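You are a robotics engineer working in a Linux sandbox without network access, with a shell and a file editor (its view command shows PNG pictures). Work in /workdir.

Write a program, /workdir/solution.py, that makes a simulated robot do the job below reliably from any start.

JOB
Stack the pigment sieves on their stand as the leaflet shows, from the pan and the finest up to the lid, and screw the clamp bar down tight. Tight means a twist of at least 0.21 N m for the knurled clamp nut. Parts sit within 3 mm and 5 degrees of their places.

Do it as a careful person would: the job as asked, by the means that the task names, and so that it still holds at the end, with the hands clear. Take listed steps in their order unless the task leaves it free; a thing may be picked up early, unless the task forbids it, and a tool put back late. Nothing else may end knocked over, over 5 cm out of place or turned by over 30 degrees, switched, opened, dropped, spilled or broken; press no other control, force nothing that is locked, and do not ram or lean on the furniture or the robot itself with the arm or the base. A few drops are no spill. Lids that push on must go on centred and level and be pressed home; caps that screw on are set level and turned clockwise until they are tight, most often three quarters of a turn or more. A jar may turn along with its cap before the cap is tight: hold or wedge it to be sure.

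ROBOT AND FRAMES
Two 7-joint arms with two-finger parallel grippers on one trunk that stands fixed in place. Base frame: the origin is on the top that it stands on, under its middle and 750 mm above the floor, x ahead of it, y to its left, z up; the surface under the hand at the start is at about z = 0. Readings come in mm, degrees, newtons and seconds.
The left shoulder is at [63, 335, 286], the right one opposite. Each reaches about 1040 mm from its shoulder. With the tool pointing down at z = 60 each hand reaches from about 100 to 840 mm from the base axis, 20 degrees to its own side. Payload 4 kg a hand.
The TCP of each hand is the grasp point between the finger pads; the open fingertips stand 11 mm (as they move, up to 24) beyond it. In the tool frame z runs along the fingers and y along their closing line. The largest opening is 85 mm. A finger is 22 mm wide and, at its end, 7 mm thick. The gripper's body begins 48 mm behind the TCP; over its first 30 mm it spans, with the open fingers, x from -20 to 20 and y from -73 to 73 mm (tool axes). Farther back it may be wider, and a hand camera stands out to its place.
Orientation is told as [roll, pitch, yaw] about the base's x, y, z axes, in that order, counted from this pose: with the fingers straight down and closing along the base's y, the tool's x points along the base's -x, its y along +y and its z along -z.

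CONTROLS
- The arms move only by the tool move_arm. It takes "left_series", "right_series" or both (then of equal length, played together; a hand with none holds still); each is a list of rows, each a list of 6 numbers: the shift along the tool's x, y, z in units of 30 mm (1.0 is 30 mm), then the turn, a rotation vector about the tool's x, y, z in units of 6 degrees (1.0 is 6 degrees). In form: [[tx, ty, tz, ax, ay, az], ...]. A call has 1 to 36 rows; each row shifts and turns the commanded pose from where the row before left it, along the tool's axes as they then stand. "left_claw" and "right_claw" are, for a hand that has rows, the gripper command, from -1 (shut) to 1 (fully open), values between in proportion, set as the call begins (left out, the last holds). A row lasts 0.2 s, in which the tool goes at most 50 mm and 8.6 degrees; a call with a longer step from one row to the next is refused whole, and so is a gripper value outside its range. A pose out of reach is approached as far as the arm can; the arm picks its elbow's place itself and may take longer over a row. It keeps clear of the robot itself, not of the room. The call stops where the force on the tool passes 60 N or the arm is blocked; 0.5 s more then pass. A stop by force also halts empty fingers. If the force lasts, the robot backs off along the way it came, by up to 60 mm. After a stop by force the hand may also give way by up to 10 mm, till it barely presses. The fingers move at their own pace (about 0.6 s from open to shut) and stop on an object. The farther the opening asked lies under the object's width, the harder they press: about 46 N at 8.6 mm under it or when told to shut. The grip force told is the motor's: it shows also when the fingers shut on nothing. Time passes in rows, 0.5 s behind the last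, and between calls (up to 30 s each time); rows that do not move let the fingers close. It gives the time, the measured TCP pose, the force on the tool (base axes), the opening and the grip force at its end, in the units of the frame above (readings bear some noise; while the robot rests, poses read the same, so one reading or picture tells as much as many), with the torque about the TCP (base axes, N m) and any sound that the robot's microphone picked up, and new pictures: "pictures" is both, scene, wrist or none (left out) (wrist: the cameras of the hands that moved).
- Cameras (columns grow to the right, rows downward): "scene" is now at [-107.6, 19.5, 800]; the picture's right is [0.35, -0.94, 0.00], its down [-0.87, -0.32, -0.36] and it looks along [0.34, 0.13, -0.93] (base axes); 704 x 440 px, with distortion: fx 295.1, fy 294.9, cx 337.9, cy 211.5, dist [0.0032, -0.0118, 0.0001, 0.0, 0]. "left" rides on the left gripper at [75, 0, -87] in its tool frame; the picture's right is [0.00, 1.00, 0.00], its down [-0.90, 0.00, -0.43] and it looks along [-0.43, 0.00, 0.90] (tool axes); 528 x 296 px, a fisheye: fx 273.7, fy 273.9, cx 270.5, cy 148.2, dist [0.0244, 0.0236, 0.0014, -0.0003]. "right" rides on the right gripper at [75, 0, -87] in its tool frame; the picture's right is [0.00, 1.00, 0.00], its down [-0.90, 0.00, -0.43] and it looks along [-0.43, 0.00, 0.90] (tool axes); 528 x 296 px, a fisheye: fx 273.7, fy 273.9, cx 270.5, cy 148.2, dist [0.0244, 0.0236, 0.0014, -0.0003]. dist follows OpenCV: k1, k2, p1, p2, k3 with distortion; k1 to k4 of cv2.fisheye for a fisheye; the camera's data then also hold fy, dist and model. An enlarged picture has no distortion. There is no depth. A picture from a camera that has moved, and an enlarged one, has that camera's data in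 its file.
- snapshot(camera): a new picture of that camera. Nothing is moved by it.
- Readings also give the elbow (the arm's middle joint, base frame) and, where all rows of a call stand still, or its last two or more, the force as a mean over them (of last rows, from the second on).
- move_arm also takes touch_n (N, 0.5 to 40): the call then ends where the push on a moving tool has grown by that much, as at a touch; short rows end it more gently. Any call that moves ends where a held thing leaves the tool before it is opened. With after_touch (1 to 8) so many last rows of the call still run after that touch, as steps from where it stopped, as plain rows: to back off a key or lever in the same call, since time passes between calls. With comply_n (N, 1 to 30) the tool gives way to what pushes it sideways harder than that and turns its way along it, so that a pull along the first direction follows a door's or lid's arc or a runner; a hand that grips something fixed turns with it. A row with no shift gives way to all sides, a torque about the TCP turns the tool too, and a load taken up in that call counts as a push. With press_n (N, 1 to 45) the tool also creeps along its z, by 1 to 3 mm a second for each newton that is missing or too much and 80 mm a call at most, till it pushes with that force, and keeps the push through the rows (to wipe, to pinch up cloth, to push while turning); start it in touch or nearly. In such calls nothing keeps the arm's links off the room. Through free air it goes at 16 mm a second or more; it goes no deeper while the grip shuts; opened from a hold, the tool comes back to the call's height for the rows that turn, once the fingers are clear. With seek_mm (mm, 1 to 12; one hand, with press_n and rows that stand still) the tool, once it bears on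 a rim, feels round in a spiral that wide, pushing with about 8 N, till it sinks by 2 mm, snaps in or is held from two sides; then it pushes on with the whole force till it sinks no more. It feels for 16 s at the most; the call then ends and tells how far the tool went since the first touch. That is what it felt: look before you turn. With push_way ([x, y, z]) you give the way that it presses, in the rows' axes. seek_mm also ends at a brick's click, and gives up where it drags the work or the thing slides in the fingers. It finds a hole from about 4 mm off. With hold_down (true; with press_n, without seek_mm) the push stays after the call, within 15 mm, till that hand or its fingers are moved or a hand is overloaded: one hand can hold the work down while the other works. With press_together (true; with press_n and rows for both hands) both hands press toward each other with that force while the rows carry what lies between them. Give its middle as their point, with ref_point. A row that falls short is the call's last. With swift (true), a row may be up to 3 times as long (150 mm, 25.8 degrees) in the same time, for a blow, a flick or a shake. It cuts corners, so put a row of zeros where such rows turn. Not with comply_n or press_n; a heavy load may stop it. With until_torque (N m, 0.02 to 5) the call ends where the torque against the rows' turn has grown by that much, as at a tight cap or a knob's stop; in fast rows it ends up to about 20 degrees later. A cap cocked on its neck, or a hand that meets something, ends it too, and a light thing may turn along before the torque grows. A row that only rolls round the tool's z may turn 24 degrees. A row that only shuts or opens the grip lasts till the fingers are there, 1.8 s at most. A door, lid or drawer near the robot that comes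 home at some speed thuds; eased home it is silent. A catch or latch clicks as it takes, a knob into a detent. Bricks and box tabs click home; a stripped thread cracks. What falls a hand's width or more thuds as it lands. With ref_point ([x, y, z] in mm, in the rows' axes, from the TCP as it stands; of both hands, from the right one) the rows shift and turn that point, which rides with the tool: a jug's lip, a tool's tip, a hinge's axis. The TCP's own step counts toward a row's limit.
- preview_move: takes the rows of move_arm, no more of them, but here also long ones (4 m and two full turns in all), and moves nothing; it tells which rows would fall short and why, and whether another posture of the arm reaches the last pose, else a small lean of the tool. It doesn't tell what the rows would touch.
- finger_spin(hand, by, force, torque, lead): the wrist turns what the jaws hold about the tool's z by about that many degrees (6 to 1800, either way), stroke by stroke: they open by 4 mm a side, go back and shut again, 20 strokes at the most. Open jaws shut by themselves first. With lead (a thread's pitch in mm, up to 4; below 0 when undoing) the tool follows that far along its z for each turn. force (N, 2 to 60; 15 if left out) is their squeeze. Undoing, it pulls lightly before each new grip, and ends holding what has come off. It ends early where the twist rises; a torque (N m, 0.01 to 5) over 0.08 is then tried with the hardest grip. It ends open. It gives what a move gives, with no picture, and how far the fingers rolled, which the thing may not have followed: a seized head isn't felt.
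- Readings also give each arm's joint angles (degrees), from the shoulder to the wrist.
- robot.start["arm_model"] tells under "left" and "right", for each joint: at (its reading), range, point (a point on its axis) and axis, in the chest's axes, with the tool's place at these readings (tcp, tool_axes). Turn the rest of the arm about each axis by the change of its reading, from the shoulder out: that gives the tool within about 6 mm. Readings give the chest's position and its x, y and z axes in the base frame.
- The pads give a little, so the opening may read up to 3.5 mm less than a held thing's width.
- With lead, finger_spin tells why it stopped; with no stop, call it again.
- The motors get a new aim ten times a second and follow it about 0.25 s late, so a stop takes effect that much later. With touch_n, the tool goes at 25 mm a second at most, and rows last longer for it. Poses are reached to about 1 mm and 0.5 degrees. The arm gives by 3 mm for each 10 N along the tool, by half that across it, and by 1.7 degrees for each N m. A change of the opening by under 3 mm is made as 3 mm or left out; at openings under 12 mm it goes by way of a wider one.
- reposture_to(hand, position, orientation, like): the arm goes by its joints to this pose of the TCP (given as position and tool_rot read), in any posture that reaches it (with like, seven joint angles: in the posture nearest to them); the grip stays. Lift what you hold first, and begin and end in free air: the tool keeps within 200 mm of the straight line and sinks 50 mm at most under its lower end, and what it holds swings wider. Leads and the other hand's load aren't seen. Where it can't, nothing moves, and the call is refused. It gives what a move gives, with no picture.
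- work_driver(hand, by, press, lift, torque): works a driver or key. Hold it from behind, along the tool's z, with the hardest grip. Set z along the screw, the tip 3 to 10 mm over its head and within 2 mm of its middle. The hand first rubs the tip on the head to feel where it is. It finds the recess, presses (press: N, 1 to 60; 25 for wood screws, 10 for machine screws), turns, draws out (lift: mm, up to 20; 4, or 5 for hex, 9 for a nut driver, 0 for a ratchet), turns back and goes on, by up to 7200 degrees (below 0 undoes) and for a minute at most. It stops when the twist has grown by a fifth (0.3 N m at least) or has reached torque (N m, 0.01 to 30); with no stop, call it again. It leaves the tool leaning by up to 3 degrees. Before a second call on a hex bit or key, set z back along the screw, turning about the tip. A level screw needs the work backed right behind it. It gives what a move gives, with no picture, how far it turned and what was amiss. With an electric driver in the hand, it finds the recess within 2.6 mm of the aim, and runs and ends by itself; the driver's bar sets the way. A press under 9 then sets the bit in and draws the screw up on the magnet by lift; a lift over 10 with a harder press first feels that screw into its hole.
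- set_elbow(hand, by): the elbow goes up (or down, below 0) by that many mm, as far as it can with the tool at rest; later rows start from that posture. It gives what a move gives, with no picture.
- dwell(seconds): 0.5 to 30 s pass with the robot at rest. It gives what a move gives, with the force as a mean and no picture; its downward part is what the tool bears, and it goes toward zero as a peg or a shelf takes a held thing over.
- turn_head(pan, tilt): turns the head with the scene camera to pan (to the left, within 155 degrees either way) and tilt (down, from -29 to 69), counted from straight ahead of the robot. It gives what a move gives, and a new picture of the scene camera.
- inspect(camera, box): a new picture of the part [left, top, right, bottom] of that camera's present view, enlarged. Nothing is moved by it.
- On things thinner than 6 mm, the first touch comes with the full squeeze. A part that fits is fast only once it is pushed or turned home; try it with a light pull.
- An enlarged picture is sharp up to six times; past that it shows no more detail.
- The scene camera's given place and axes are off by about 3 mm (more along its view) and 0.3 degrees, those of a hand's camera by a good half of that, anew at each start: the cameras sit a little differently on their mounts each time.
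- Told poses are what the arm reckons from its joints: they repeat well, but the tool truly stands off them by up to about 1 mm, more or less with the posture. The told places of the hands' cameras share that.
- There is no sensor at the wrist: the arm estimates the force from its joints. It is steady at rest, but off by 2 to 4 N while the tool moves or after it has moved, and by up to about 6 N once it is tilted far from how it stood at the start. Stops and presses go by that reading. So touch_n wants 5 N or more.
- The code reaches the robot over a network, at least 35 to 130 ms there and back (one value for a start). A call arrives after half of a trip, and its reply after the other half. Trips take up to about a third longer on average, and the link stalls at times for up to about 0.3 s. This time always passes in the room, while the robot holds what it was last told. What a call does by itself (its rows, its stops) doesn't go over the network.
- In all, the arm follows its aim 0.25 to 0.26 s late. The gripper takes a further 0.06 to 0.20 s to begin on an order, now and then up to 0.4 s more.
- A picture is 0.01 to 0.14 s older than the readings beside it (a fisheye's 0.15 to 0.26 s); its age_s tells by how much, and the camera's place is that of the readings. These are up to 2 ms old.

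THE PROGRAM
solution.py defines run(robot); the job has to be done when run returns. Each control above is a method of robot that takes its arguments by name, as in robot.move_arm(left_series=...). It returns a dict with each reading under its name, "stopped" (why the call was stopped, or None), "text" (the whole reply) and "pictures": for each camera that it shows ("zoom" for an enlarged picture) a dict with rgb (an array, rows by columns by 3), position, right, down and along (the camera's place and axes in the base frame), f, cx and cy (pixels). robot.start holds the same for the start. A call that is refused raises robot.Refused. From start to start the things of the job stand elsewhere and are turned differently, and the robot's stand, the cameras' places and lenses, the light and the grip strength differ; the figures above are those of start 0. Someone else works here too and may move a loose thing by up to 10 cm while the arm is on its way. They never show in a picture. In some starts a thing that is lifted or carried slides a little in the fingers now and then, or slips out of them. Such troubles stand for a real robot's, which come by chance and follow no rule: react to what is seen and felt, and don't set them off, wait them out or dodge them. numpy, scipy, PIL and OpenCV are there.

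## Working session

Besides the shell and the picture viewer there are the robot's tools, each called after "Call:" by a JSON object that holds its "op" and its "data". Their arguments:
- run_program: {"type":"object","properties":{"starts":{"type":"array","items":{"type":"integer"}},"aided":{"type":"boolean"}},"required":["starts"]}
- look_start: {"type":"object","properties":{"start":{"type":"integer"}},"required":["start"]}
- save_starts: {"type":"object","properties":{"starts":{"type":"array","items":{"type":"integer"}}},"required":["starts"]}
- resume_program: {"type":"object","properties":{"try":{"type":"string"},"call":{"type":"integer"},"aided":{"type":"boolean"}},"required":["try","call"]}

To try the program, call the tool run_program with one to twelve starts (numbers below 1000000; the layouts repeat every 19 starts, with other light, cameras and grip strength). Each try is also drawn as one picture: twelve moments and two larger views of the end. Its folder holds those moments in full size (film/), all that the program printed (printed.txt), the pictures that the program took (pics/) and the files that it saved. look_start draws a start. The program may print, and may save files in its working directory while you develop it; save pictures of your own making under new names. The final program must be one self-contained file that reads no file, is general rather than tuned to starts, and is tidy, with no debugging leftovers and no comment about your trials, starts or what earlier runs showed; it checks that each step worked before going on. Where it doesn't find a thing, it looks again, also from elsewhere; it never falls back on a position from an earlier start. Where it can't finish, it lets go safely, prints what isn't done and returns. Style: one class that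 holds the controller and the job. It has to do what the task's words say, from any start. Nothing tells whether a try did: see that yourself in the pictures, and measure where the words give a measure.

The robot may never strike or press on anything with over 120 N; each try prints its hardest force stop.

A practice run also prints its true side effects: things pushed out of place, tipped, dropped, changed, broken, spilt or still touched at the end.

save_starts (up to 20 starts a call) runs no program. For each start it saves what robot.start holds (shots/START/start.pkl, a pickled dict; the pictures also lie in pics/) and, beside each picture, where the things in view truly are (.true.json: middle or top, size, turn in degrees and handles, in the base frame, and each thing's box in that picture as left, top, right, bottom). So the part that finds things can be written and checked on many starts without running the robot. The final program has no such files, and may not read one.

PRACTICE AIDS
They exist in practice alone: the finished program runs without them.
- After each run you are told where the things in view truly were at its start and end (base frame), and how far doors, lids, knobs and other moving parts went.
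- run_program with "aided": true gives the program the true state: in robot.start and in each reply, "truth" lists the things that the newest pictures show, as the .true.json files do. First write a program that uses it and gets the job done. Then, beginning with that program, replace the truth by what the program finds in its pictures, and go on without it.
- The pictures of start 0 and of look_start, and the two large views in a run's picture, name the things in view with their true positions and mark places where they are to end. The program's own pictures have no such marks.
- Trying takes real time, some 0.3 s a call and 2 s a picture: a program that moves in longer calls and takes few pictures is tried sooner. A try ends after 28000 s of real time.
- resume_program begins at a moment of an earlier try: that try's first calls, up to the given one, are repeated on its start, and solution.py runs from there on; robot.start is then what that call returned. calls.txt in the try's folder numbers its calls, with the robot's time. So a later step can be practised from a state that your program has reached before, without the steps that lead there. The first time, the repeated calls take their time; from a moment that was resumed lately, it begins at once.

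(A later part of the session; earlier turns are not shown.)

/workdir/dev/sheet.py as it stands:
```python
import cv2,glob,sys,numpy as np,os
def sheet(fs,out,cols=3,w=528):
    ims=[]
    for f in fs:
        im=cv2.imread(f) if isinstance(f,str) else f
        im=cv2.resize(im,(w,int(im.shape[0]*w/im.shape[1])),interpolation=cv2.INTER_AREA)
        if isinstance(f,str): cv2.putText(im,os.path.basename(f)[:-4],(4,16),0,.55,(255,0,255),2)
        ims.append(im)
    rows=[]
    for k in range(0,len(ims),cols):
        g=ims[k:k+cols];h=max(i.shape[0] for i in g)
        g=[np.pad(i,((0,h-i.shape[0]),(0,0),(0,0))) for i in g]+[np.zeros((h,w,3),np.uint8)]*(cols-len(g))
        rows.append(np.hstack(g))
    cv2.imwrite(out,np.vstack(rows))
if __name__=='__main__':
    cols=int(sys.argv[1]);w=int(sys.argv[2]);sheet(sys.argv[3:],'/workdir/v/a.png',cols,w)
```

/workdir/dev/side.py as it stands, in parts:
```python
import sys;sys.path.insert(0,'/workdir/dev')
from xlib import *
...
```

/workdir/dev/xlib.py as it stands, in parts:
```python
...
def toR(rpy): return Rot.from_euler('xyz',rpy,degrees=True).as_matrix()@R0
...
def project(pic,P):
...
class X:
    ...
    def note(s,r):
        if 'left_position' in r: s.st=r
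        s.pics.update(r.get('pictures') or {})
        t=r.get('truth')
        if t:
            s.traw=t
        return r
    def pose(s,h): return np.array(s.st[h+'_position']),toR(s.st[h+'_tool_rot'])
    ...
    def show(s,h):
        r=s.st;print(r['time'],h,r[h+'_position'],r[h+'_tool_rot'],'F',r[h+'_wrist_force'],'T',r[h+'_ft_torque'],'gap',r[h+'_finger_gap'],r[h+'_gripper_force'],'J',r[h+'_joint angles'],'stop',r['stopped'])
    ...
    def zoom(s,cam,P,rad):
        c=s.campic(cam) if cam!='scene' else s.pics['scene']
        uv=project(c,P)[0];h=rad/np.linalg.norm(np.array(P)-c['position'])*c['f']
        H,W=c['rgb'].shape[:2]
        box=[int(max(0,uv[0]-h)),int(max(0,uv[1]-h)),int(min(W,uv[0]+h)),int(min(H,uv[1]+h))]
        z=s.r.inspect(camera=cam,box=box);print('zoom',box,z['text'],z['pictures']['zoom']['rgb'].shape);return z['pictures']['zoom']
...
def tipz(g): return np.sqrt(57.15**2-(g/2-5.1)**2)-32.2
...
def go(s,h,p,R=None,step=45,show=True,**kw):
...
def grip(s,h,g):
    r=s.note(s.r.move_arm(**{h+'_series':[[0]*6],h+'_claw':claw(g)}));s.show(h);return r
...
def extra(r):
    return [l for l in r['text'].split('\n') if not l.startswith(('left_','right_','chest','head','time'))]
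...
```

View /workdir/v/a.png

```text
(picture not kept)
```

```bash
cd /workdir; cat >> dev/xlib.py <<'EOF'
def loadpic(f):
    d=json.load(open(f[:-4]+'.json'));d={k:(np.array(v) if isinstance(v,list) else v) for k,v in d.items()}
    d['rgb']=cv2.imread(f)[:,:,::-1].copy();return d
def ortho(pic,c,z,rad,S=4):
    a=np.arange(-rad,rad,1/S);A,B=np.meshgrid(a,a)
    T=np.stack([c[0]-B,c[1]-A,A*0+z],-1)
    uv=project(pic,T.reshape(-1,3)).reshape(A.shape+(2,)).astype(np.float32)
    return cv2.remap(np.ascontiguousarray(pic['rgb'][:,:,::-1]),uv[...,0],uv[...,1],cv2.INTER_LINEAR)
EOF
python3 - <<'EOF'
import sys;sys.path.insert(0,'/workdir/dev')
from xlib import *
im=ortho(loadpic('runs/006_start12/pics/143_zoom.png'),(631,-151),23,85,8)
im=im[:, :][int(60*8):int(110*8)]
o=im.copy()
for k in range(-80,85,5):
    cv2.line(o,((k+85)*8,0),((k+85)*8,400),(0,255,0));cv2.putText(im,str(k),((k+85)*8,390),0,.35,(0,0,255))
for k in range(-25,25,5): cv2.line(o,(0,(k+25)*8),(1360,(k+25)*8),(0,255,0))
cv2.imwrite('v/a.png',cv2.addWeighted(im,.7,o,.3,0))
EOF
cat > solution.py <<'EOF'
import sys,os;sys.path.insert(0,'/workdir/dev')
from xlib import *
def run(robot):
    x=X(robot);h='left';S=[520,-50]
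    c=[457,325];R=toR([0,0,90]);z=14-10+tipz(28)
    x.go(h,[c[0],c[1],280],R,gap=42);x.go(h,[c[0],c[1],z+60],R,pictures='wrist');x.zoom(h,[457,325,10],25)
    x.go(h,[c[0],c[1],z],R,step=20);x.grip(h,0);x.go(h,[c[0],c[1],280],R)
    R=toR([0,0,180]);P=[520,12];z=224-10+tipz(28)
    x.go(h,P+[280],R);x.go(h,P+[z+14],R,pictures='wrist');x.zoom(h,P+[222],30)
    x.go(h,P+[z+4],R);x.go(h,P+[z+4],R)
    print('expect z',z)
    r=x.go(h,P+[z-16],R,step=2,touch_n=6);print(extra(r))
    x.zoom(h,P+[215],30)
    for i in range(8):
        r=x.note(robot.finger_spin(hand=h,by=360,force=20,lead=1.5,torque=0.3));x.show(h);print(extra(r))
        x.zoom(h,P+[210],30);print([t for t in x.traw if 'nut' in t['name'] and t['centre'][2]>100])
EOF
```

```text
(no output)
```

View /workdir/v/a.png

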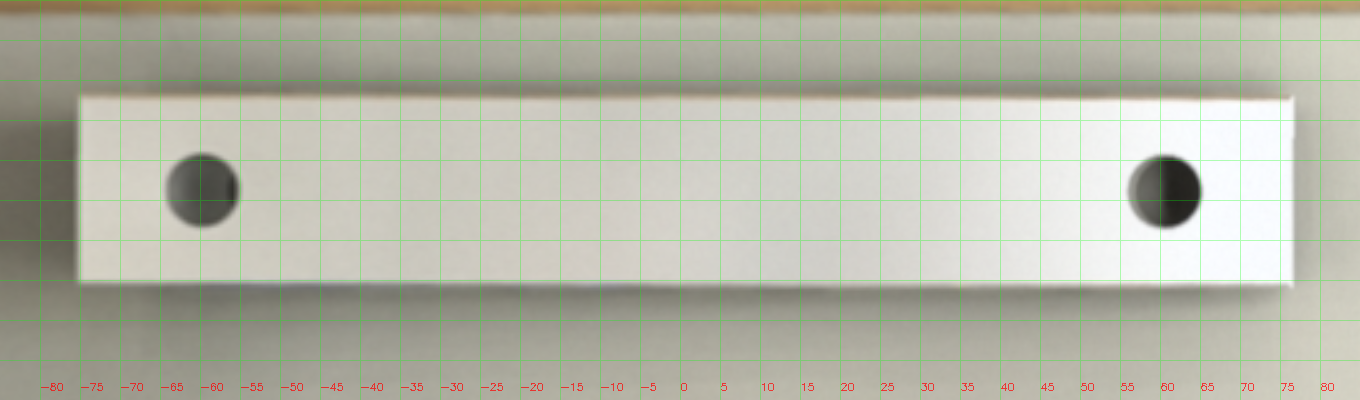

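```bash
cd /workdir; sed -i 's/P=\[520,12\]/P=[520,10]/' solution.py; tail -3 runs/006_start12/calls.txt
```

```text
126 194.4 s move_arm
127 194.5 s inspect
128 197.8 s move_arm
```

Call:
{"op": "resume_program", "data": {"try": "006_start12", "call": 128, "aided": true}}

```text
start 12: the program crashed; ended at 202 s after 2 calls; force stops 0; side effects: none; picture: runs/007_start12/film.png
truly, at the start (base frame, mm): steel pan middle [402.0, 43.0, 27.0], turned 67.0 degrees; blue test sieve middle [618.0, -305.0, 25.0], turned 165.0 degrees; green test sieve middle [650.0, 271.0, 25.0], turned 110.0 degrees; yellow test sieve middle [485.0, -198.0, 25.0], turned -119.0 degrees; orange test sieve middle [555.0, 171.0, 25.0], turned -106.0 degrees; red test sieve middle [545.0, -385.0, 25.0], turned -92.0 degrees; sieve lid middle [394.0, -297.0, 22.0], turned 87.0 degrees; clamp bar middle [631.0, -151.0, 17.0], turned 90.0 degrees; knurled clamp nut middle [557.0, 321.0, 9.0], turned 153.0 degrees; knurled clamp nut middle [457.0, 325.0, 7.0], turned -85.0 degrees; pigment sieves leaflet middle [220.0, 39.0, 133.0], turned 93.0 degrees; sieve stand middle [520.0, -50.0, 110.0], turned 90.0 degrees; pigment sieves work board middle [505.0, -50.0, 5.0], turned 90.0 degrees
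truly, at the end (base frame, mm): steel pan middle [520.0, -50.0, 41.0], turned 39.0 degrees; blue test sieve middle [521.0, -51.0, 65.0], turned -167.0 degrees; green test sieve middle [520.0, -50.0, 86.0], turned 81.0 degrees; yellow test sieve middle [520.0, -50.0, 108.0], turned -91.0 degrees; orange test sieve middle [520.0, -51.0, 130.0], turned -133.0 degrees; red test sieve middle [520.0, -50.0, 152.0], turned -64.0 degrees; sieve lid middle [520.0, -50.0, 171.0], turned 116.0 degrees; clamp bar middle [520.0, -50.0, 190.0], turned -90.0 degrees; knurled clamp nut middle [557.0, 321.0, 9.0], turned 153.0 degrees; knurled clamp nut middle [457.0, 325.0, 7.0], turned -85.0 degrees; pigment sieves leaflet middle [220.0, 39.0, 133.0], turned 93.0 degrees; sieve stand middle [520.0, -50.0, 110.0], turned 90.0 degrees; pigment sieves work board middle [505.0, -50.0, 5.0], turned 90.0 degrees
200.8 left [457.1, 324.9, 279.7] [-0.2, -0.1, 90.0] F [1.9, 0.7, -0.1] T [-0.14, 0.22, -0.06] gap 42.3 0.1 J [-37.9, 21.5, -53.4, 94.6, 18.1, 72.9, 71.0] stop None
202.5 left [456.7, 324.4, 88.4] [0.1, -0.2, 90.2] F [1.0, 0.1, -0.6] T [-0.11, 0.17, 0.1] gap 42.3 0.2 J [-27.7, 37.3, -41.4, 112.4, 35.6, 43.8, 55.0] stop None
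Traceback (most recent call last):
  File "solution.py", line 6, in run
    x.go(h,[c[0],c[1],280],R,gap=42);x.go(h,[c[0],c[1],z+60],R,pictures='wrist');x.zoom(h,[457,325,10],25)
                                                                                 ~~~~~~^^^^^^^^^^^^^^^^^^^
  File "/workdir/dev/xlib.py", line 50, in zoom
    c=s.campic(cam) if cam!='scene' else s.pics['scene']
      ~~~~~~~~^^^^^
  File "/workdir/dev/xlib.py", line 47, in campic
    p,R=s.pose(h);c=dict(s.r.start['pictures'][h]);c['position']=p+R@CAMP
                         ~~~~~~~~~~~~~~~~~~~~~^^^
KeyError: 'left'
```

```bash
cd /workdir; sed -i "s/c=dict(s.r.start\['pictures'\]\[h\])/c=dict(s.pics[h])/" dev/xlib.py
```

```text
(no output)
```

Call:
{"op": "resume_program", "data": {"try": "006_start12", "call": 128, "aided": true}}

```text
start 12: the program ran to its end; ended at 430 s after 29 calls; force stops 0; side effects: none; picture: runs/008_start12/film.png
truly, at the start (base frame, mm): steel pan middle [402.0, 43.0, 27.0], turned 67.0 degrees; blue test sieve middle [618.0, -305.0, 25.0], turned 165.0 degrees; green test sieve middle [650.0, 271.0, 25.0], turned 110.0 degrees; yellow test sieve middle [485.0, -198.0, 25.0], turned -119.0 degrees; orange test sieve middle [555.0, 171.0, 25.0], turned -106.0 degrees; red test sieve middle [545.0, -385.0, 25.0], turned -92.0 degrees; sieve lid middle [394.0, -297.0, 22.0], turned 87.0 degrees; clamp bar middle [631.0, -151.0, 17.0], turned 90.0 degrees; knurled clamp nut middle [557.0, 321.0, 9.0], turned 153.0 degrees; knurled clamp nut middle [457.0, 325.0, 7.0], turned -85.0 degrees; pigment sieves leaflet middle [220.0, 39.0, 133.0], turned 93.0 degrees; sieve stand middle [520.0, -50.0, 110.0], turned 90.0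 degrees; pigment sieves work board middle [505.0, -50.0, 5.0], turned 90.0 degrees
truly, at the end (base frame, mm): steel pan middle [520.0, -50.0, 41.0], turned 40.0 degrees; blue test sieve middle [520.0, -51.0, 65.0], turned -167.0 degrees; green test sieve middle [520.0, -50.0, 86.0], turned 81.0 degrees; yellow test sieve middle [520.0, -50.0, 108.0], turned -91.0 degrees; orange test sieve middle [520.0, -50.0, 130.0], turned -133.0 degrees; red test sieve middle [520.0, -50.0, 152.0], turned -64.0 degrees; sieve lid middle [520.0, -50.0, 171.0], turned 116.0 degrees; clamp bar middle [520.0, -50.0, 190.0], turned -90.0 degrees; knurled clamp nut middle [557.0, 321.0, 9.0], turned 153.0 degrees; knurled clamp nut middle [520.0, 10.0, 203.0], turned -7.0 degrees; sieve stand middle [520.0, -50.0, 110.0], turned 90.0 degrees; pigment sieves work board middle [505.0, -50.0, 5.0], turned 90.0 degrees; pigment sieves leaflet middle [220.0, 39.0, 133.0], turned 93.0 degrees
, 'centre': [520.0, 10.0, 206.0], 'size': [28.0, 28.0, 14.0], 'yaw': 13.0, 'tilt': 0, 'foot_top_z': [199.0, 213.0]}]
333.5 left [519.0, 11.0, 227.7] [0.8, -0.1, -0.4] F [1.1, 0.6, 0.3] T [0.0, 0.18, -0.18] gap 41.2 0.1 J [16.2, 43.4, -39.8, 66.3, 27.2, 79.5, 127.4] stop None
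['fingers rolled: 360.0', 'strokes: 3']
zoom [204, 134, 331, 261] 3.87 times; it has an f, cx and cy of its own (528, 528, 3)
[{'name': 'knurled clamp nut', 'centre': [520.0, 10.0, 205.0], 'size': [28.0, 28.0, 14.0], 'yaw': 14.0, 'tilt': 0, 'foot_top_z': [198.0, 212.0]}]
365.6 left [519.7, 10.7, 226.3] [0.6, -0.5, -0.2] F [1.7, 0.2, -0.1] T [-0.01, 0.38, -0.17] gap 41.2 0.0 J [16.2, 43.2, -39.4, 66.9, 27.1, 78.7, 127.2] stop None
['fingers rolled: 360.0', 'strokes: 3']
zoom [204, 134, 332, 262] 3.84 times; it has an f, cx and cy of its own (528, 528, 3)
[{'name': 'knurled clamp nut', 'centre': [520.0, 10.0, 204.0], 'size': [28.0, 28.0, 14.0], 'yaw': 15.0, 'tilt': 0, 'foot_top_z': [197.0, 211.0]}]
397.4 left [520.0, 10.7, 224.8] [0.6, -1.1, -0.7] F [1.8, 0.1, 0.0] T [-0.21, 0.47, -0.17] gap 41.2 0.2 J [16.2, 42.8, -39.4, 67.8, 27.4, 77.7, 127.3] stop None
['fingers rolled: 360.0', 'strokes: 3']
zoom [203, 134, 333, 264] 3.77 times; it has an f, cx and cy of its own (528, 528, 3)
[{'name': 'knurled clamp nut', 'centre': [520.0, 10.0, 203.0], 'size': [28.0, 28.0, 14.0], 'yaw': 15.0, 'tilt': 0, 'foot_top_z': [196.0, 210.0]}]
409.4 left [520.1, 10.7, 224.7] [0.3, -0.9, -18.9] F [2.0, 0.6, 0.2] T [-0.13, 0.46, -0.01] gap 41.2 0.1 J [14.0, 43.9, -43.8, 67.9, 30.0, 78.3, 144.0] stop the twist at the wrist rose to the torque asked for
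['fingers rolled: 11.0', 'strokes: 2', 'stopped: the twist at the wrist rose to the torque asked for']
zoom [203, 135, 333, 265] 3.77 times; it has an f, cx and cy of its own (528, 528, 3)
[{'name': 'knurled clamp nut', 'centre': [520.0, 10.0, 203.0], 'size': [28.0, 28.0, 14.0], 'yaw': -4.0, 'tilt': 0, 'foot_top_z': [196.0, 210.0]}]
430.0 left [520.1, 10.7, 224.7] [-0.2, 1.0, 159.1] F [1.7, -0.3, 0.3] T [0.24, 0.36, -0.14] gap 41.2 0.0 J [33.6, 37.0, -2.3, 69.2, 1.9, 72.9, -15.0] stop the twist at the wrist rose to the torque asked for
['fingers rolled: 1.0', 'strokes: 2', 'stopped: the twist at the wrist rose to the torque asked for']
zoom [207, 135, 337, 265] 3.77 times; it has an f, cx and cy of its own (528, 528, 3)
[{'name': 'knurled clamp nut', 'centre': [520.0, 10.0, 203.0], 'size': [28.0, 28.0, 14.0], 'yaw': -7.0, 'tilt': 0, 'foot_top_z': [196.0, 210.0]}]
```

```bash
cd /workdir; grep -v ^zoom runs/008_start12/printed.txt | cut -c1-260 | head -34; python3 dev/sheet.py 4 400 runs/008_start12/pics/*zoom.png
```

```text
200.8 left [457.1, 324.9, 279.7] [-0.2, -0.1, 90.0] F [1.9, 0.7, -0.1] T [-0.14, 0.22, -0.06] gap 42.3 0.1 J [-37.9, 21.5, -53.4, 94.6, 18.1, 72.9, 71.0] stop None
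202.5 left [456.7, 324.4, 88.4] [0.1, -0.2, 90.2] F [1.0, 0.1, -0.6] T [-0.11, 0.17, 0.1] gap 42.3 0.2 J [-27.7, 37.3, -41.4, 112.4, 35.6, 43.8, 55.0] stop None
203.9 left [456.8, 325.1, 27.9] [0.3, 0.4, 89.7] F [1.0, 0.0, 0.1] T [0.0, 0.24, 0.01] gap 42.3 0.1 J [-23.5, 43.7, -34.7, 114.7, 42.3, 35.1, 50.5] stop None
205.3 left [456.8, 325.1, 28.3] [0.2, 0.4, 89.7] F [1.0, 0.2, 0.4] T [0.01, 0.26, 0.02] gap 27.7 38.3 J [-23.5, 43.7, -34.6, 114.8, 42.3, 35.0, 50.4] stop None
207.8 left [456.3, 325.6, 279.9] [-0.1, -0.2, 90.1] F [1.0, -0.4, -0.1] T [-0.02, 0.11, -0.02] gap 27.7 38.7 J [-37.8, 21.4, -53.1, 94.6, 18.0, 72.9, 71.0] stop None
210.8 left [520.1, 10.0, 280.3] [0.0, 0.2, 179.7] F [1.6, 0.3, -1.1] T [-0.18, 0.3, -0.06] gap 27.7 38.4 J [22.4, 38.5, -26.4, 60.1, 16.3, 84.5, -44.9] stop None
212.3 left [519.9, 9.2, 251.9] [0.1, -0.3, -179.9] F [0.9, -0.1, -1.5] T [-0.08, 0.27, -0.11] gap 27.7 38.8 J [22.1, 39.6, -26.0, 63.4, 16.2, 80.6, -45.6] stop None
213.1 left [519.9, 10.1, 243.2] [0.1, 0.2, -179.9] F [0.4, -0.2, -0.3] T [0.01, 0.03, 0.04] gap 27.7 38.5 J [22.0, 39.4, -25.8, 65.3, 16.5, 78.4, -45.9] stop None
213.8 left [519.8, 10.3, 241.6] [0.1, 0.2, -179.9] F [0.7, -0.4, 0.0] T [0.07, 0.09, 0.08] gap 27.7 38.3 J [22.0, 39.5, -25.8, 65.4, 16.5, 78.3, -45.9] stop None
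expect z 238.25274572596092
216.1 left [520.7, 10.8, 231.6] [0.0, -0.3, -179.9] F [1.5, 2.3, 0.7] T [-0.01, 0.17, 0.05] gap 27.7 38.4 J [21.3, 40.4, -26.8, 66.0, 17.2, 77.5, -46.3] stop stopped in row 9 (left hand): the force on the tool changed by as much as was asked; the commanded pos
["left joints allow a turn about the tool's z of: [250.0, -170.0]", "stopped in row 9 (left hand): the force on the tool changed by as much as was asked; the commanded pose now lies on the row's line, as far along as the tool got"]
238.4 left [520.0, 10.8, 230.2] [0.5, 0.2, -0.5] F [0.1, -0.9, -0.4] T [0.01, 0.04, -0.11] gap 41.7 0.0 J [12.5, 46.2, -49.4, 65.5, 33.7, 82.4, 123.7] stop None
['fingers rolled: 360.0', 'strokes: 3']
[{'name': 'knurled clamp nut', 'centre': [520.0, 10.0, 209.0], 'size': [28.0, 28.0, 14.0], 'yaw': 8.0, 'tilt': 0, 'foot_top_z': [202.0, 216.0]}]
270.6 left [519.7, 10.5, 229.6] [0.6, 0.2, -0.8] F [1.0, 0.7, -0.9] T [-0.12, 0.35, -0.15] gap 41.2 0.1 J [15.2, 44.2, -42.3, 65.6, 28.6, 80.6, 127.2] stop None
['fingers rolled: 360.0', 'strokes: 3']
[{'name': 'knurled clamp nut', 'centre': [520.0, 10.0, 208.0], 'size': [28.0, 28.0, 14.0], 'yaw': 11.0, 'tilt': 0, 'foot_top_z': [201.0, 215.0]}]
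302.2 left [520.3, 10.5, 228.5] [0.7, 0.2, -0.3] F [1.2, 0.7, 0.2] T [-0.17, 0.25, -0.05] gap 41.2 0.0 J [15.9, 43.9, -40.6, 65.6, 27.6, 80.2, 127.3] stop None
['fingers rolled: 360.0', 'strokes: 3']
[{'name': 'knurled clamp nut', 'centre': [520.0, 10.0, 206.0], 'size': [28.0, 28.0, 14.0], 'yaw': 13.0, 'tilt': 0, 'foot_top_z': [199.0, 213.0]}]
333.5 left [519.0, 11.0, 227.7] [0.8, -0.1, -0.4] F [1.1, 0.6, 0.3] T [0.0, 0.18, -0.18] gap 41.2 0.1 J [16.2, 43.4, -39.8, 66.3, 27.2, 79.5, 127.4] stop None
['fingers rolled: 360.0', 'strokes: 3']
[{'name': 'knurled clamp nut', 'centre': [520.0, 10.0, 205.0], 'size': [28.0, 28.0, 14.0], 'yaw': 14.0, 'tilt': 0, 'foot_top_z': [198.0, 212.0]}]
365.6 left [519.7, 10.7, 226.3] [0.6, -0.5, -0.2] F [1.7, 0.2, -0.1] T [-0.01, 0.38, -0.17] gap 41.2 0.0 J [16.2, 43.2, -39.4, 66.9, 27.1, 78.7, 127.2] stop None
['fingers rolled: 360.0', 'strokes: 3']
[{'name': 'knurled clamp nut', 'centre': [520.0, 10.0, 204.0], 'size': [28.0, 28.0, 14.0], 'yaw': 15.0, 'tilt': 0, 'foot_top_z': [197.0, 211.0]}]
397.4 left [520.0, 10.7, 224.8] [0.6, -1.1, -0.7] F [1.8, 0.1, 0.0] T [-0.21, 0.47, -0.17] gap 41.2 0.2 J [16.2, 42.8, -39.4, 67.8, 27.4, 77.7, 127.3] stop None
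['fingers rolled: 360.0', 'strokes: 3']
[{'name': 'knurled clamp nut', 'centre': [520.0, 10.0, 203.0], 'size': [28.0, 28.0, 14.0], 'yaw': 15.0, 'tilt': 0, 'foot_top_z': [196.0, 210.0]}]
409.4 left [520.1, 10.7, 224.7] [0.3, -0.9, -18.9] F [2.0, 0.6, 0.2] T [-0.13, 0.46, -0.01] gap 41.2 0.1 J [14.0, 43.9, -43.8, 67.9, 30.0, 78.3, 144.0] stop the twist at the wrist rose to the torque asked for
['fingers rolled: 11.0', 'strokes: 2', 'stopped: the twist at the wrist rose to the torque asked for']
[{'name': 'knurled clamp nut', 'centre': [520.0, 10.0, 203.0], 'size': [28.0, 28.0, 14.0], 'yaw': -4.0, 'tilt': 0, 'foot_top_z': [196.0, 210.0]}]
430.0 left [520.1, 10.7, 224.7] [-0.2, 1.0, 159.1] F [1.7, -0.3, 0.3] T [0.24, 0.36, -0.14] gap 41.2 0.0 J [33.6, 37.0, -2.3, 69.2, 1.9, 72.9, -15.0] stop the twist at the wrist rose to the torque asked for
```

View /workdir/v/a.png

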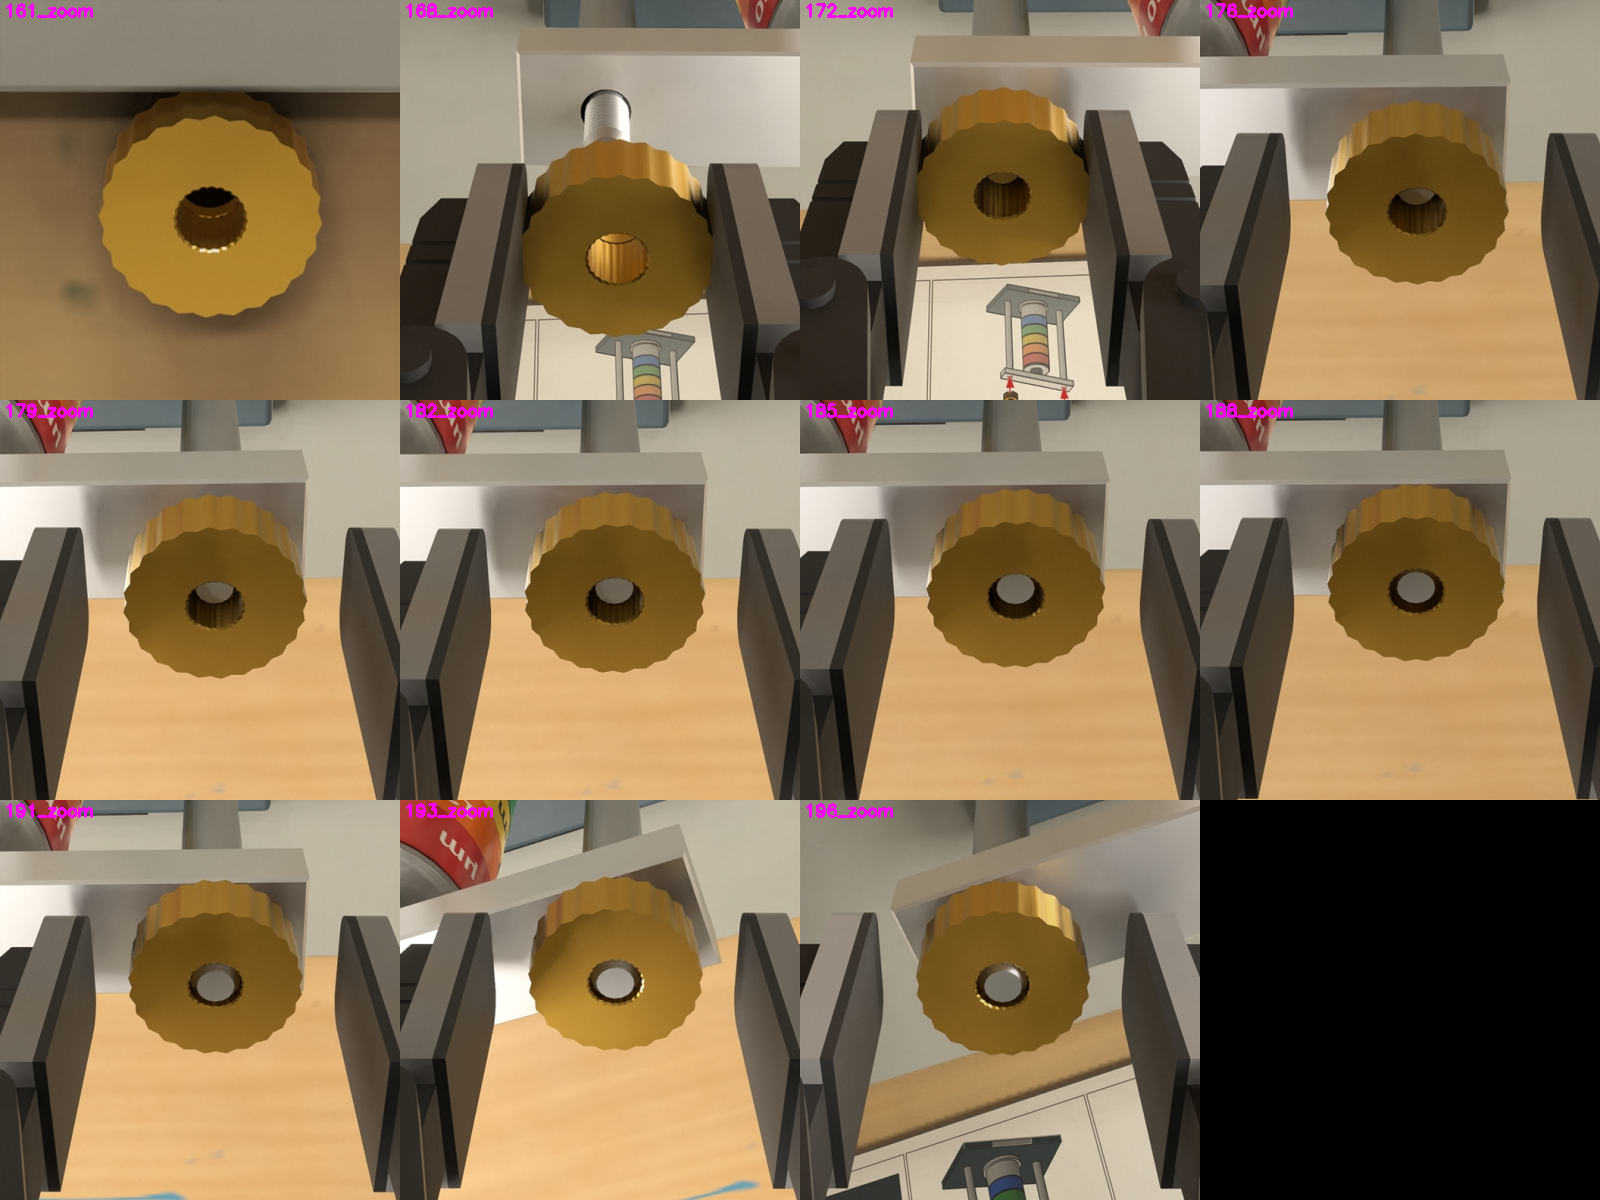

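```bash
cd /workdir; tail -12 runs/008_start12/calls.txt; cat > solution.py <<'EOF'
import sys,os;sys.path.insert(0,'/workdir/dev')
from xlib import *
def run(robot):
    x=X(robot);h='left'
    p,R=x.pose(h)
    x.go(h,[520,10.3,227.5],toR([0,0,130]));x.go(h,[520,10.3,227.5],toR([0,0,130]))
    x.note(robot.dwell(seconds=1));x.show(h)
    x.grip(h,0);x.note(robot.dwell(seconds=1));x.show(h)
    for i in range(45):
        r=x.note(robot.move_arm(left_series=[[0,0,0,0,0,2/6],[0]*6,[0]*6]))
        print(i,r['left_tool_rot'],r['left_ft_torque'],r['left_wrist_force'],r['stopped'],[l for l in extra(r) if 'joints allow' not in l],[(t['yaw'],t['centre']) for t in x.traw if ('nut' in t['name'] and t['centre'][2]>100) or 'stand' in t['name']])
        if i%3==2:x.note(robot.snapshot(camera='left'))
EOF
```

```text
146 302.2 s finger_spin
147 302.2 s inspect
148 333.5 s finger_spin
149 333.5 s inspect
150 365.6 s finger_spin
151 365.6 s inspect
152 397.4 s finger_spin
153 397.5 s inspect
154 409.4 s finger_spin
155 409.5 s inspect
156 430.0 s finger_spin
157 430.0 s inspect
```

Call:
{"op": "resume_program", "data": {"try": "008_start12", "call": 153, "aided": true}}

```text
start 12: the program ran to its end; ended at 459 s after 65 calls; force stops 0; side effects: sifter nut2 is still touched; picture: runs/009_start12/film.png
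truly, at the start (base frame, mm): steel pan middle [402.0, 43.0, 27.0], turned 67.0 degrees; blue test sieve middle [618.0, -305.0, 25.0], turned 165.0 degrees; green test sieve middle [650.0, 271.0, 25.0], turned 110.0 degrees; yellow test sieve middle [485.0, -198.0, 25.0], turned -119.0 degrees; orange test sieve middle [555.0, 171.0, 25.0], turned -106.0 degrees; red test sieve middle [545.0, -385.0, 25.0], turned -92.0 degrees; sieve lid middle [394.0, -297.0, 22.0], turned 87.0 degrees; clamp bar middle [631.0, -151.0, 17.0], turned 90.0 degrees; knurled clamp nut middle [557.0, 321.0, 9.0], turned 153.0 degrees; knurled clamp nut middle [457.0, 325.0, 7.0], turned -85.0 degrees; pigment sieves leaflet middle [220.0, 39.0, 133.0], turned 93.0 degrees; sieve stand middle [520.0, -50.0, 110.0], turned 90.0 degrees; pigment sieves work board middle [505.0, -50.0, 5.0], turned 90.0 degrees
truly, at the end (base frame, mm): steel pan middle [520.0, -50.0, 41.0], turned 39.0 degrees; blue test sieve middle [520.0, -51.0, 65.0], turned -167.0 degrees; green test sieve middle [520.0, -50.0, 86.0], turned 81.0 degrees; yellow test sieve middle [520.0, -50.0, 108.0], turned -91.0 degrees; orange test sieve middle [520.0, -50.0, 130.0], turned -133.0 degrees; red test sieve middle [520.0, -50.0, 152.0], turned -64.0 degrees; sieve lid middle [520.0, -50.0, 171.0], turned 116.0 degrees; clamp bar middle [520.0, -50.0, 190.0], turned -91.0 degrees; knurled clamp nut middle [557.0, 321.0, 9.0], turned 153.0 degrees; knurled clamp nut middle [520.0, 10.0, 203.0], turned -12.0 degrees; sieve stand middle [520.0, -50.0, 110.0], turned 90.0 degrees; pigment sieves work board middle [505.0, -50.0, 5.0], turned 90.0 degrees; pigment sieves leaflet middle [220.0, 39.0, 133.0], turned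 93.0 degrees
, [520.0, 10.0, 203.0]), (90.0, [520.0, -50.0, 110.0])]
26 [-0.2, 0.2, 76.3] [0.11, 0.33, 0.16] [1.4, -0.3, -0.7] None [] [(-10.0, [520.0, 10.0, 203.0]), (90.0, [520.0, -50.0, 110.0])]
27 [-0.2, 0.2, 74.3] [0.09, 0.34, 0.09] [0.9, -0.4, -1.1] None [] [(-10.0, [520.0, 10.0, 203.0]), (90.0, [520.0, -50.0, 110.0])]
28 [-0.2, 0.3, 72.2] [0.02, 0.24, 0.12] [1.1, -1.2, -0.6] None [] [(-10.0, [520.0, 10.0, 203.0]), (90.0, [520.0, -50.0, 110.0])]
29 [-0.2, 0.3, 70.1] [0.09, 0.27, 0.1] [1.5, -0.8, -0.2] None [] [(-10.0, [520.0, 10.0, 203.0]), (90.0, [520.0, -50.0, 110.0])]
30 [-0.2, 0.2, 68.2] [0.2, 0.03, 0.06] [0.6, -1.0, -0.2] None [] [(-10.0, [520.0, 10.0, 203.0]), (90.0, [520.0, -50.0, 110.0])]
31 [-0.3, 0.2, 66.5] [0.15, 0.17, 0.04] [0.4, -0.6, 0.1] None [] [(-10.0, [520.0, 10.0, 203.0]), (90.0, [520.0, -50.0, 110.0])]
32 [-0.2, 0.2, 64.6] [0.11, 0.2, 0.26] [1.3, -1.0, 0.0] None [] [(-10.0, [520.0, 10.0, 203.0]), (90.0, [520.0, -50.0, 110.0])]
33 [-0.2, 0.3, 62.6] [0.11, 0.44, 0.29] [0.9, -0.9, -0.3] None [] [(-10.0, [520.0, 10.0, 203.0]), (90.0, [520.0, -50.0, 110.0])]
34 [-0.2, 0.3, 60.8] [-0.07, 0.11, 0.34] [0.3, -0.4, 0.2] None [] [(-10.0, [520.0, 10.0, 203.0]), (90.0, [520.0, -50.0, 110.0])]
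35 [-0.2, 0.3, 58.9] [-0.02, 0.19, 0.43] [0.5, -0.5, 0.0] None [] [(-11.0, [520.0, 10.0, 203.0]), (90.0, [520.0, -50.0, 110.0])]
36 [-0.2, 0.2, 56.5] [0.04, 0.3, 0.37] [0.6, -0.3, 0.0] None [] [(-11.0, [520.0, 10.0, 203.0]), (90.0, [520.0, -50.0, 110.0])]
37 [-0.2, 0.2, 54.6] [-0.03, 0.23, 0.36] [0.9, 0.0, -0.1] None [] [(-11.0, [520.0, 10.0, 203.0]), (90.0, [520.0, -50.0, 110.0])]
38 [-0.2, 0.2, 52.5] [-0.09, 0.26, 0.41] [1.8, 0.1, -0.1] None [] [(-11.0, [520.0, 10.0, 203.0]), (90.0, [520.0, -50.0, 110.0])]
39 [-0.2, 0.2, 50.5] [-0.04, 0.3, 0.35] [1.3, 0.3, -0.3] None [] [(-12.0, [520.0, 10.0, 203.0]), (90.0, [520.0, -50.0, 110.0])]
40 [-0.2, 0.2, 48.4] [0.05, 0.38, 0.23] [0.9, -0.6, -0.3] None [] [(-12.0, [520.0, 10.0, 203.0]), (90.0, [520.0, -50.0, 110.0])]
41 [-0.3, 0.2, 46.4] [0.14, 0.29, 0.22] [1.4, -0.5, -0.8] None [] [(-12.0, [520.0, 10.0, 203.0]), (90.0, [520.0, -50.0, 110.0])]
42 [-0.2, 0.2, 44.4] [-0.02, 0.17, 0.16] [1.3, 0.0, -0.9] None [] [(-12.0, [520.0, 10.0, 203.0]), (90.0, [520.0, -50.0, 110.0])]
43 [-0.3, 0.2, 42.2] [-0.03, 0.17, 0.04] [0.8, -0.4, -0.2] None [] [(-12.0, [520.0, 10.0, 203.0]), (90.0, [520.0, -50.0, 110.0])]
44 [-0.3, 0.2, 40.3] [0.02, 0.13, 0.15] [1.1, -0.5, -0.6] None [] [(-12.0, [520.0, 10.0, 203.0]), (90.0, [520.0, -50.0, 110.0])]
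```

```bash
cd /workdir; cut -c1-200 runs/009_start12/printed.txt | sed 's/, (90.0.*//' | head -36
```

```text
401.6 left [520.5, 10.5, 226.6] [0.1, 0.0, 130.2] F [0.3, 0.6, -1.0] T [-0.03, 0.03, -0.28] gap 41.2 0.0 J [29.8, 38.2, -9.3, 67.3, 5.8, 74.9, 11.3] stop None
402.4 left [520.2, 10.7, 227.8] [0.1, 0.1, 130.0] F [0.5, 0.5, -0.8] T [-0.11, 0.11, -0.3] gap 41.2 0.1 J [29.7, 38.1, -9.3, 67.3, 5.8, 75.0, 11.4] stop None
403.9 left [520.2, 10.8, 227.8] [0.1, 0.0, 130.0] F [0.5, 0.7, -0.8] T [-0.13, 0.12, -0.3] gap 41.2 0.1 J [29.7, 38.1, -9.3, 67.3, 5.8, 75.1, 11.4] stop None
404.9 left [520.1, 10.7, 227.8] [0.2, 0.0, 130.0] F [0.4, 0.6, -0.4] T [-0.15, 0.13, -0.27] gap 28.0 38.6 J [29.7, 38.1, -9.3, 67.3, 5.8, 75.1, 11.4] stop None
406.4 left [520.1, 10.7, 227.8] [0.2, 0.1, 130.0] F [0.4, 0.1, -0.5] T [-0.17, 0.14, -0.36] gap 28.0 38.6 J [29.7, 38.1, -9.4, 67.3, 5.8, 75.1, 11.4] stop None
0 [0.2, 0.1, 128.0] [-0.12, 0.18, -0.12] [0.7, 0.8, -0.6] None [] [(13.0, [520.0, 10.0, 203.0])
1 [0.2, 0.1, 126.0] [-0.2, 0.27, -0.1] [1.1, 0.5, -0.9] None [] [(11.0, [520.0, 10.0, 203.0])
2 [0.2, 0.1, 124.0] [-0.08, 0.14, 0.01] [0.6, -0.2, -0.6] None [] [(9.0, [520.0, 10.0, 203.0])
3 [0.2, 0.1, 122.2] [0.15, 0.22, -0.01] [0.6, -0.7, -0.6] None [] [(7.0, [520.0, 10.0, 203.0])
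4 [0.2, 0.1, 120.4] [-0.04, 0.21, 0.15] [0.8, -0.1, -0.9] None [] [(5.0, [520.0, 10.0, 203.0])
5 [0.1, 0.1, 118.3] [-0.04, 0.19, 0.14] [0.8, -0.2, -0.6] None [] [(4.0, [520.0, 10.0, 203.0])
6 [0.1, 0.1, 116.4] [-0.1, 0.24, 0.1] [0.5, 0.1, -0.1] None [] [(4.0, [520.0, 10.0, 203.0])
7 [0.1, 0.1, 114.1] [-0.01, 0.21, -0.02] [0.9, -0.2, 0.1] None [] [(4.0, [520.0, 10.0, 203.0])
8 [0.0, 0.1, 112.0] [-0.01, 0.04, 0.1] [1.1, 0.1, 0.2] None [] [(4.0, [520.0, 10.0, 203.0])
9 [0.0, 0.1, 110.4] [-0.09, 0.19, 0.15] [1.1, -0.2, 0.1] None [] [(4.0, [520.0, 10.0, 203.0])
10 [0.0, 0.1, 108.6] [-0.1, -0.04, 0.0] [0.5, -0.3, 0.1] None [] [(3.0, [520.0, 10.0, 203.0])
11 [0.0, 0.1, 106.5] [0.08, -0.08, 0.11] [0.2, -0.6, -0.4] None [] [(1.0, [520.0, 10.0, 203.0])
12 [0.0, 0.1, 104.6] [0.06, -0.03, 0.15] [0.4, -0.6, -0.5] None [] [(0.0, [520.0, 10.0, 203.0])
13 [0.0, 0.1, 102.7] [-0.07, -0.02, 0.22] [0.5, -0.4, -0.3] None [] [(-2.0, [520.0, 10.0, 203.0])
14 [0.0, 0.1, 100.7] [-0.14, -0.09, 0.17] [0.4, -0.7, 0.0] None [] [(-3.0, [520.0, 10.0, 203.0])
15 [0.0, 0.1, 98.8] [-0.1, 0.12, 0.21] [0.5, 0.5, 0.6] None [] [(-4.0, [520.0, 10.0, 203.0])
16 [0.0, 0.1, 96.7] [-0.08, 0.16, 0.24] [1.5, -0.7, -0.6] None [] [(-6.0, [520.0, 10.0, 203.0])
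17 [0.0, 0.1, 94.9] [-0.06, 0.16, 0.18] [0.9, -0.5, -0.6] None [] [(-7.0, [520.0, 10.0, 203.0])
18 [-0.1, 0.1, 92.9] [-0.04, 0.12, 0.33] [0.8, -1.3, -0.8] None [] [(-8.0, [520.0, 10.0, 203.0])
19 [-0.1, 0.1, 90.6] [-0.07, 0.35, 0.24] [1.3, -0.6, -0.4] None [] [(-8.0, [520.0, 10.0, 203.0])
20 [-0.1, 0.2, 88.7] [0.02, 0.18, 0.08] [0.9, -0.4, -0.3] None [] [(-9.0, [520.0, 10.0, 203.0])
21 [-0.1, 0.2, 86.7] [-0.08, 0.35, 0.18] [1.5, -0.4, -0.1] None [] [(-9.0, [520.0, 10.0, 203.0])
22 [-0.1, 0.2, 84.7] [-0.06, 0.19, 0.07] [0.9, -0.2, -0.3] None [] [(-9.0, [520.0, 10.0, 203.0])
23 [-0.1, 0.2, 82.4] [-0.16, 0.35, 0.13] [1.2, 0.1, 0.0] None [] [(-9.0, [520.0, 10.0, 203.0])
24 [-0.1, 0.2, 80.6] [-0.1, 0.35, 0.19] [1.1, 0.8, -0.4] None [] [(-9.0, [520.0, 10.0, 203.0])
25 [-0.1, 0.2, 78.3] [-0.06, 0.35, 0.16] [1.0, 0.4, -0.5] None [] [(-10.0, [520.0, 10.0, 203.0])
26 [-0.2, 0.2, 76.3] [0.11, 0.33, 0.16] [1.4, -0.3, -0.7] None [] [(-10.0, [520.0, 10.0, 203.0])
27 [-0.2, 0.2, 74.3] [0.09, 0.34, 0.09] [0.9, -0.4, -1.1] None [] [(-10.0, [520.0, 10.0, 203.0])
28 [-0.2, 0.3, 72.2] [0.02, 0.24, 0.12] [1.1, -1.2, -0.6] None [] [(-10.0, [520.0, 10.0, 203.0])
29 [-0.2, 0.3, 70.1] [0.09, 0.27, 0.1] [1.5, -0.8, -0.2] None [] [(-10.0, [520.0, 10.0, 203.0])
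30 [-0.2, 0.2, 68.2] [0.2, 0.03, 0.06] [0.6, -1.0, -0.2] None [] [(-10.0, [520.0, 10.0, 203.0])
```

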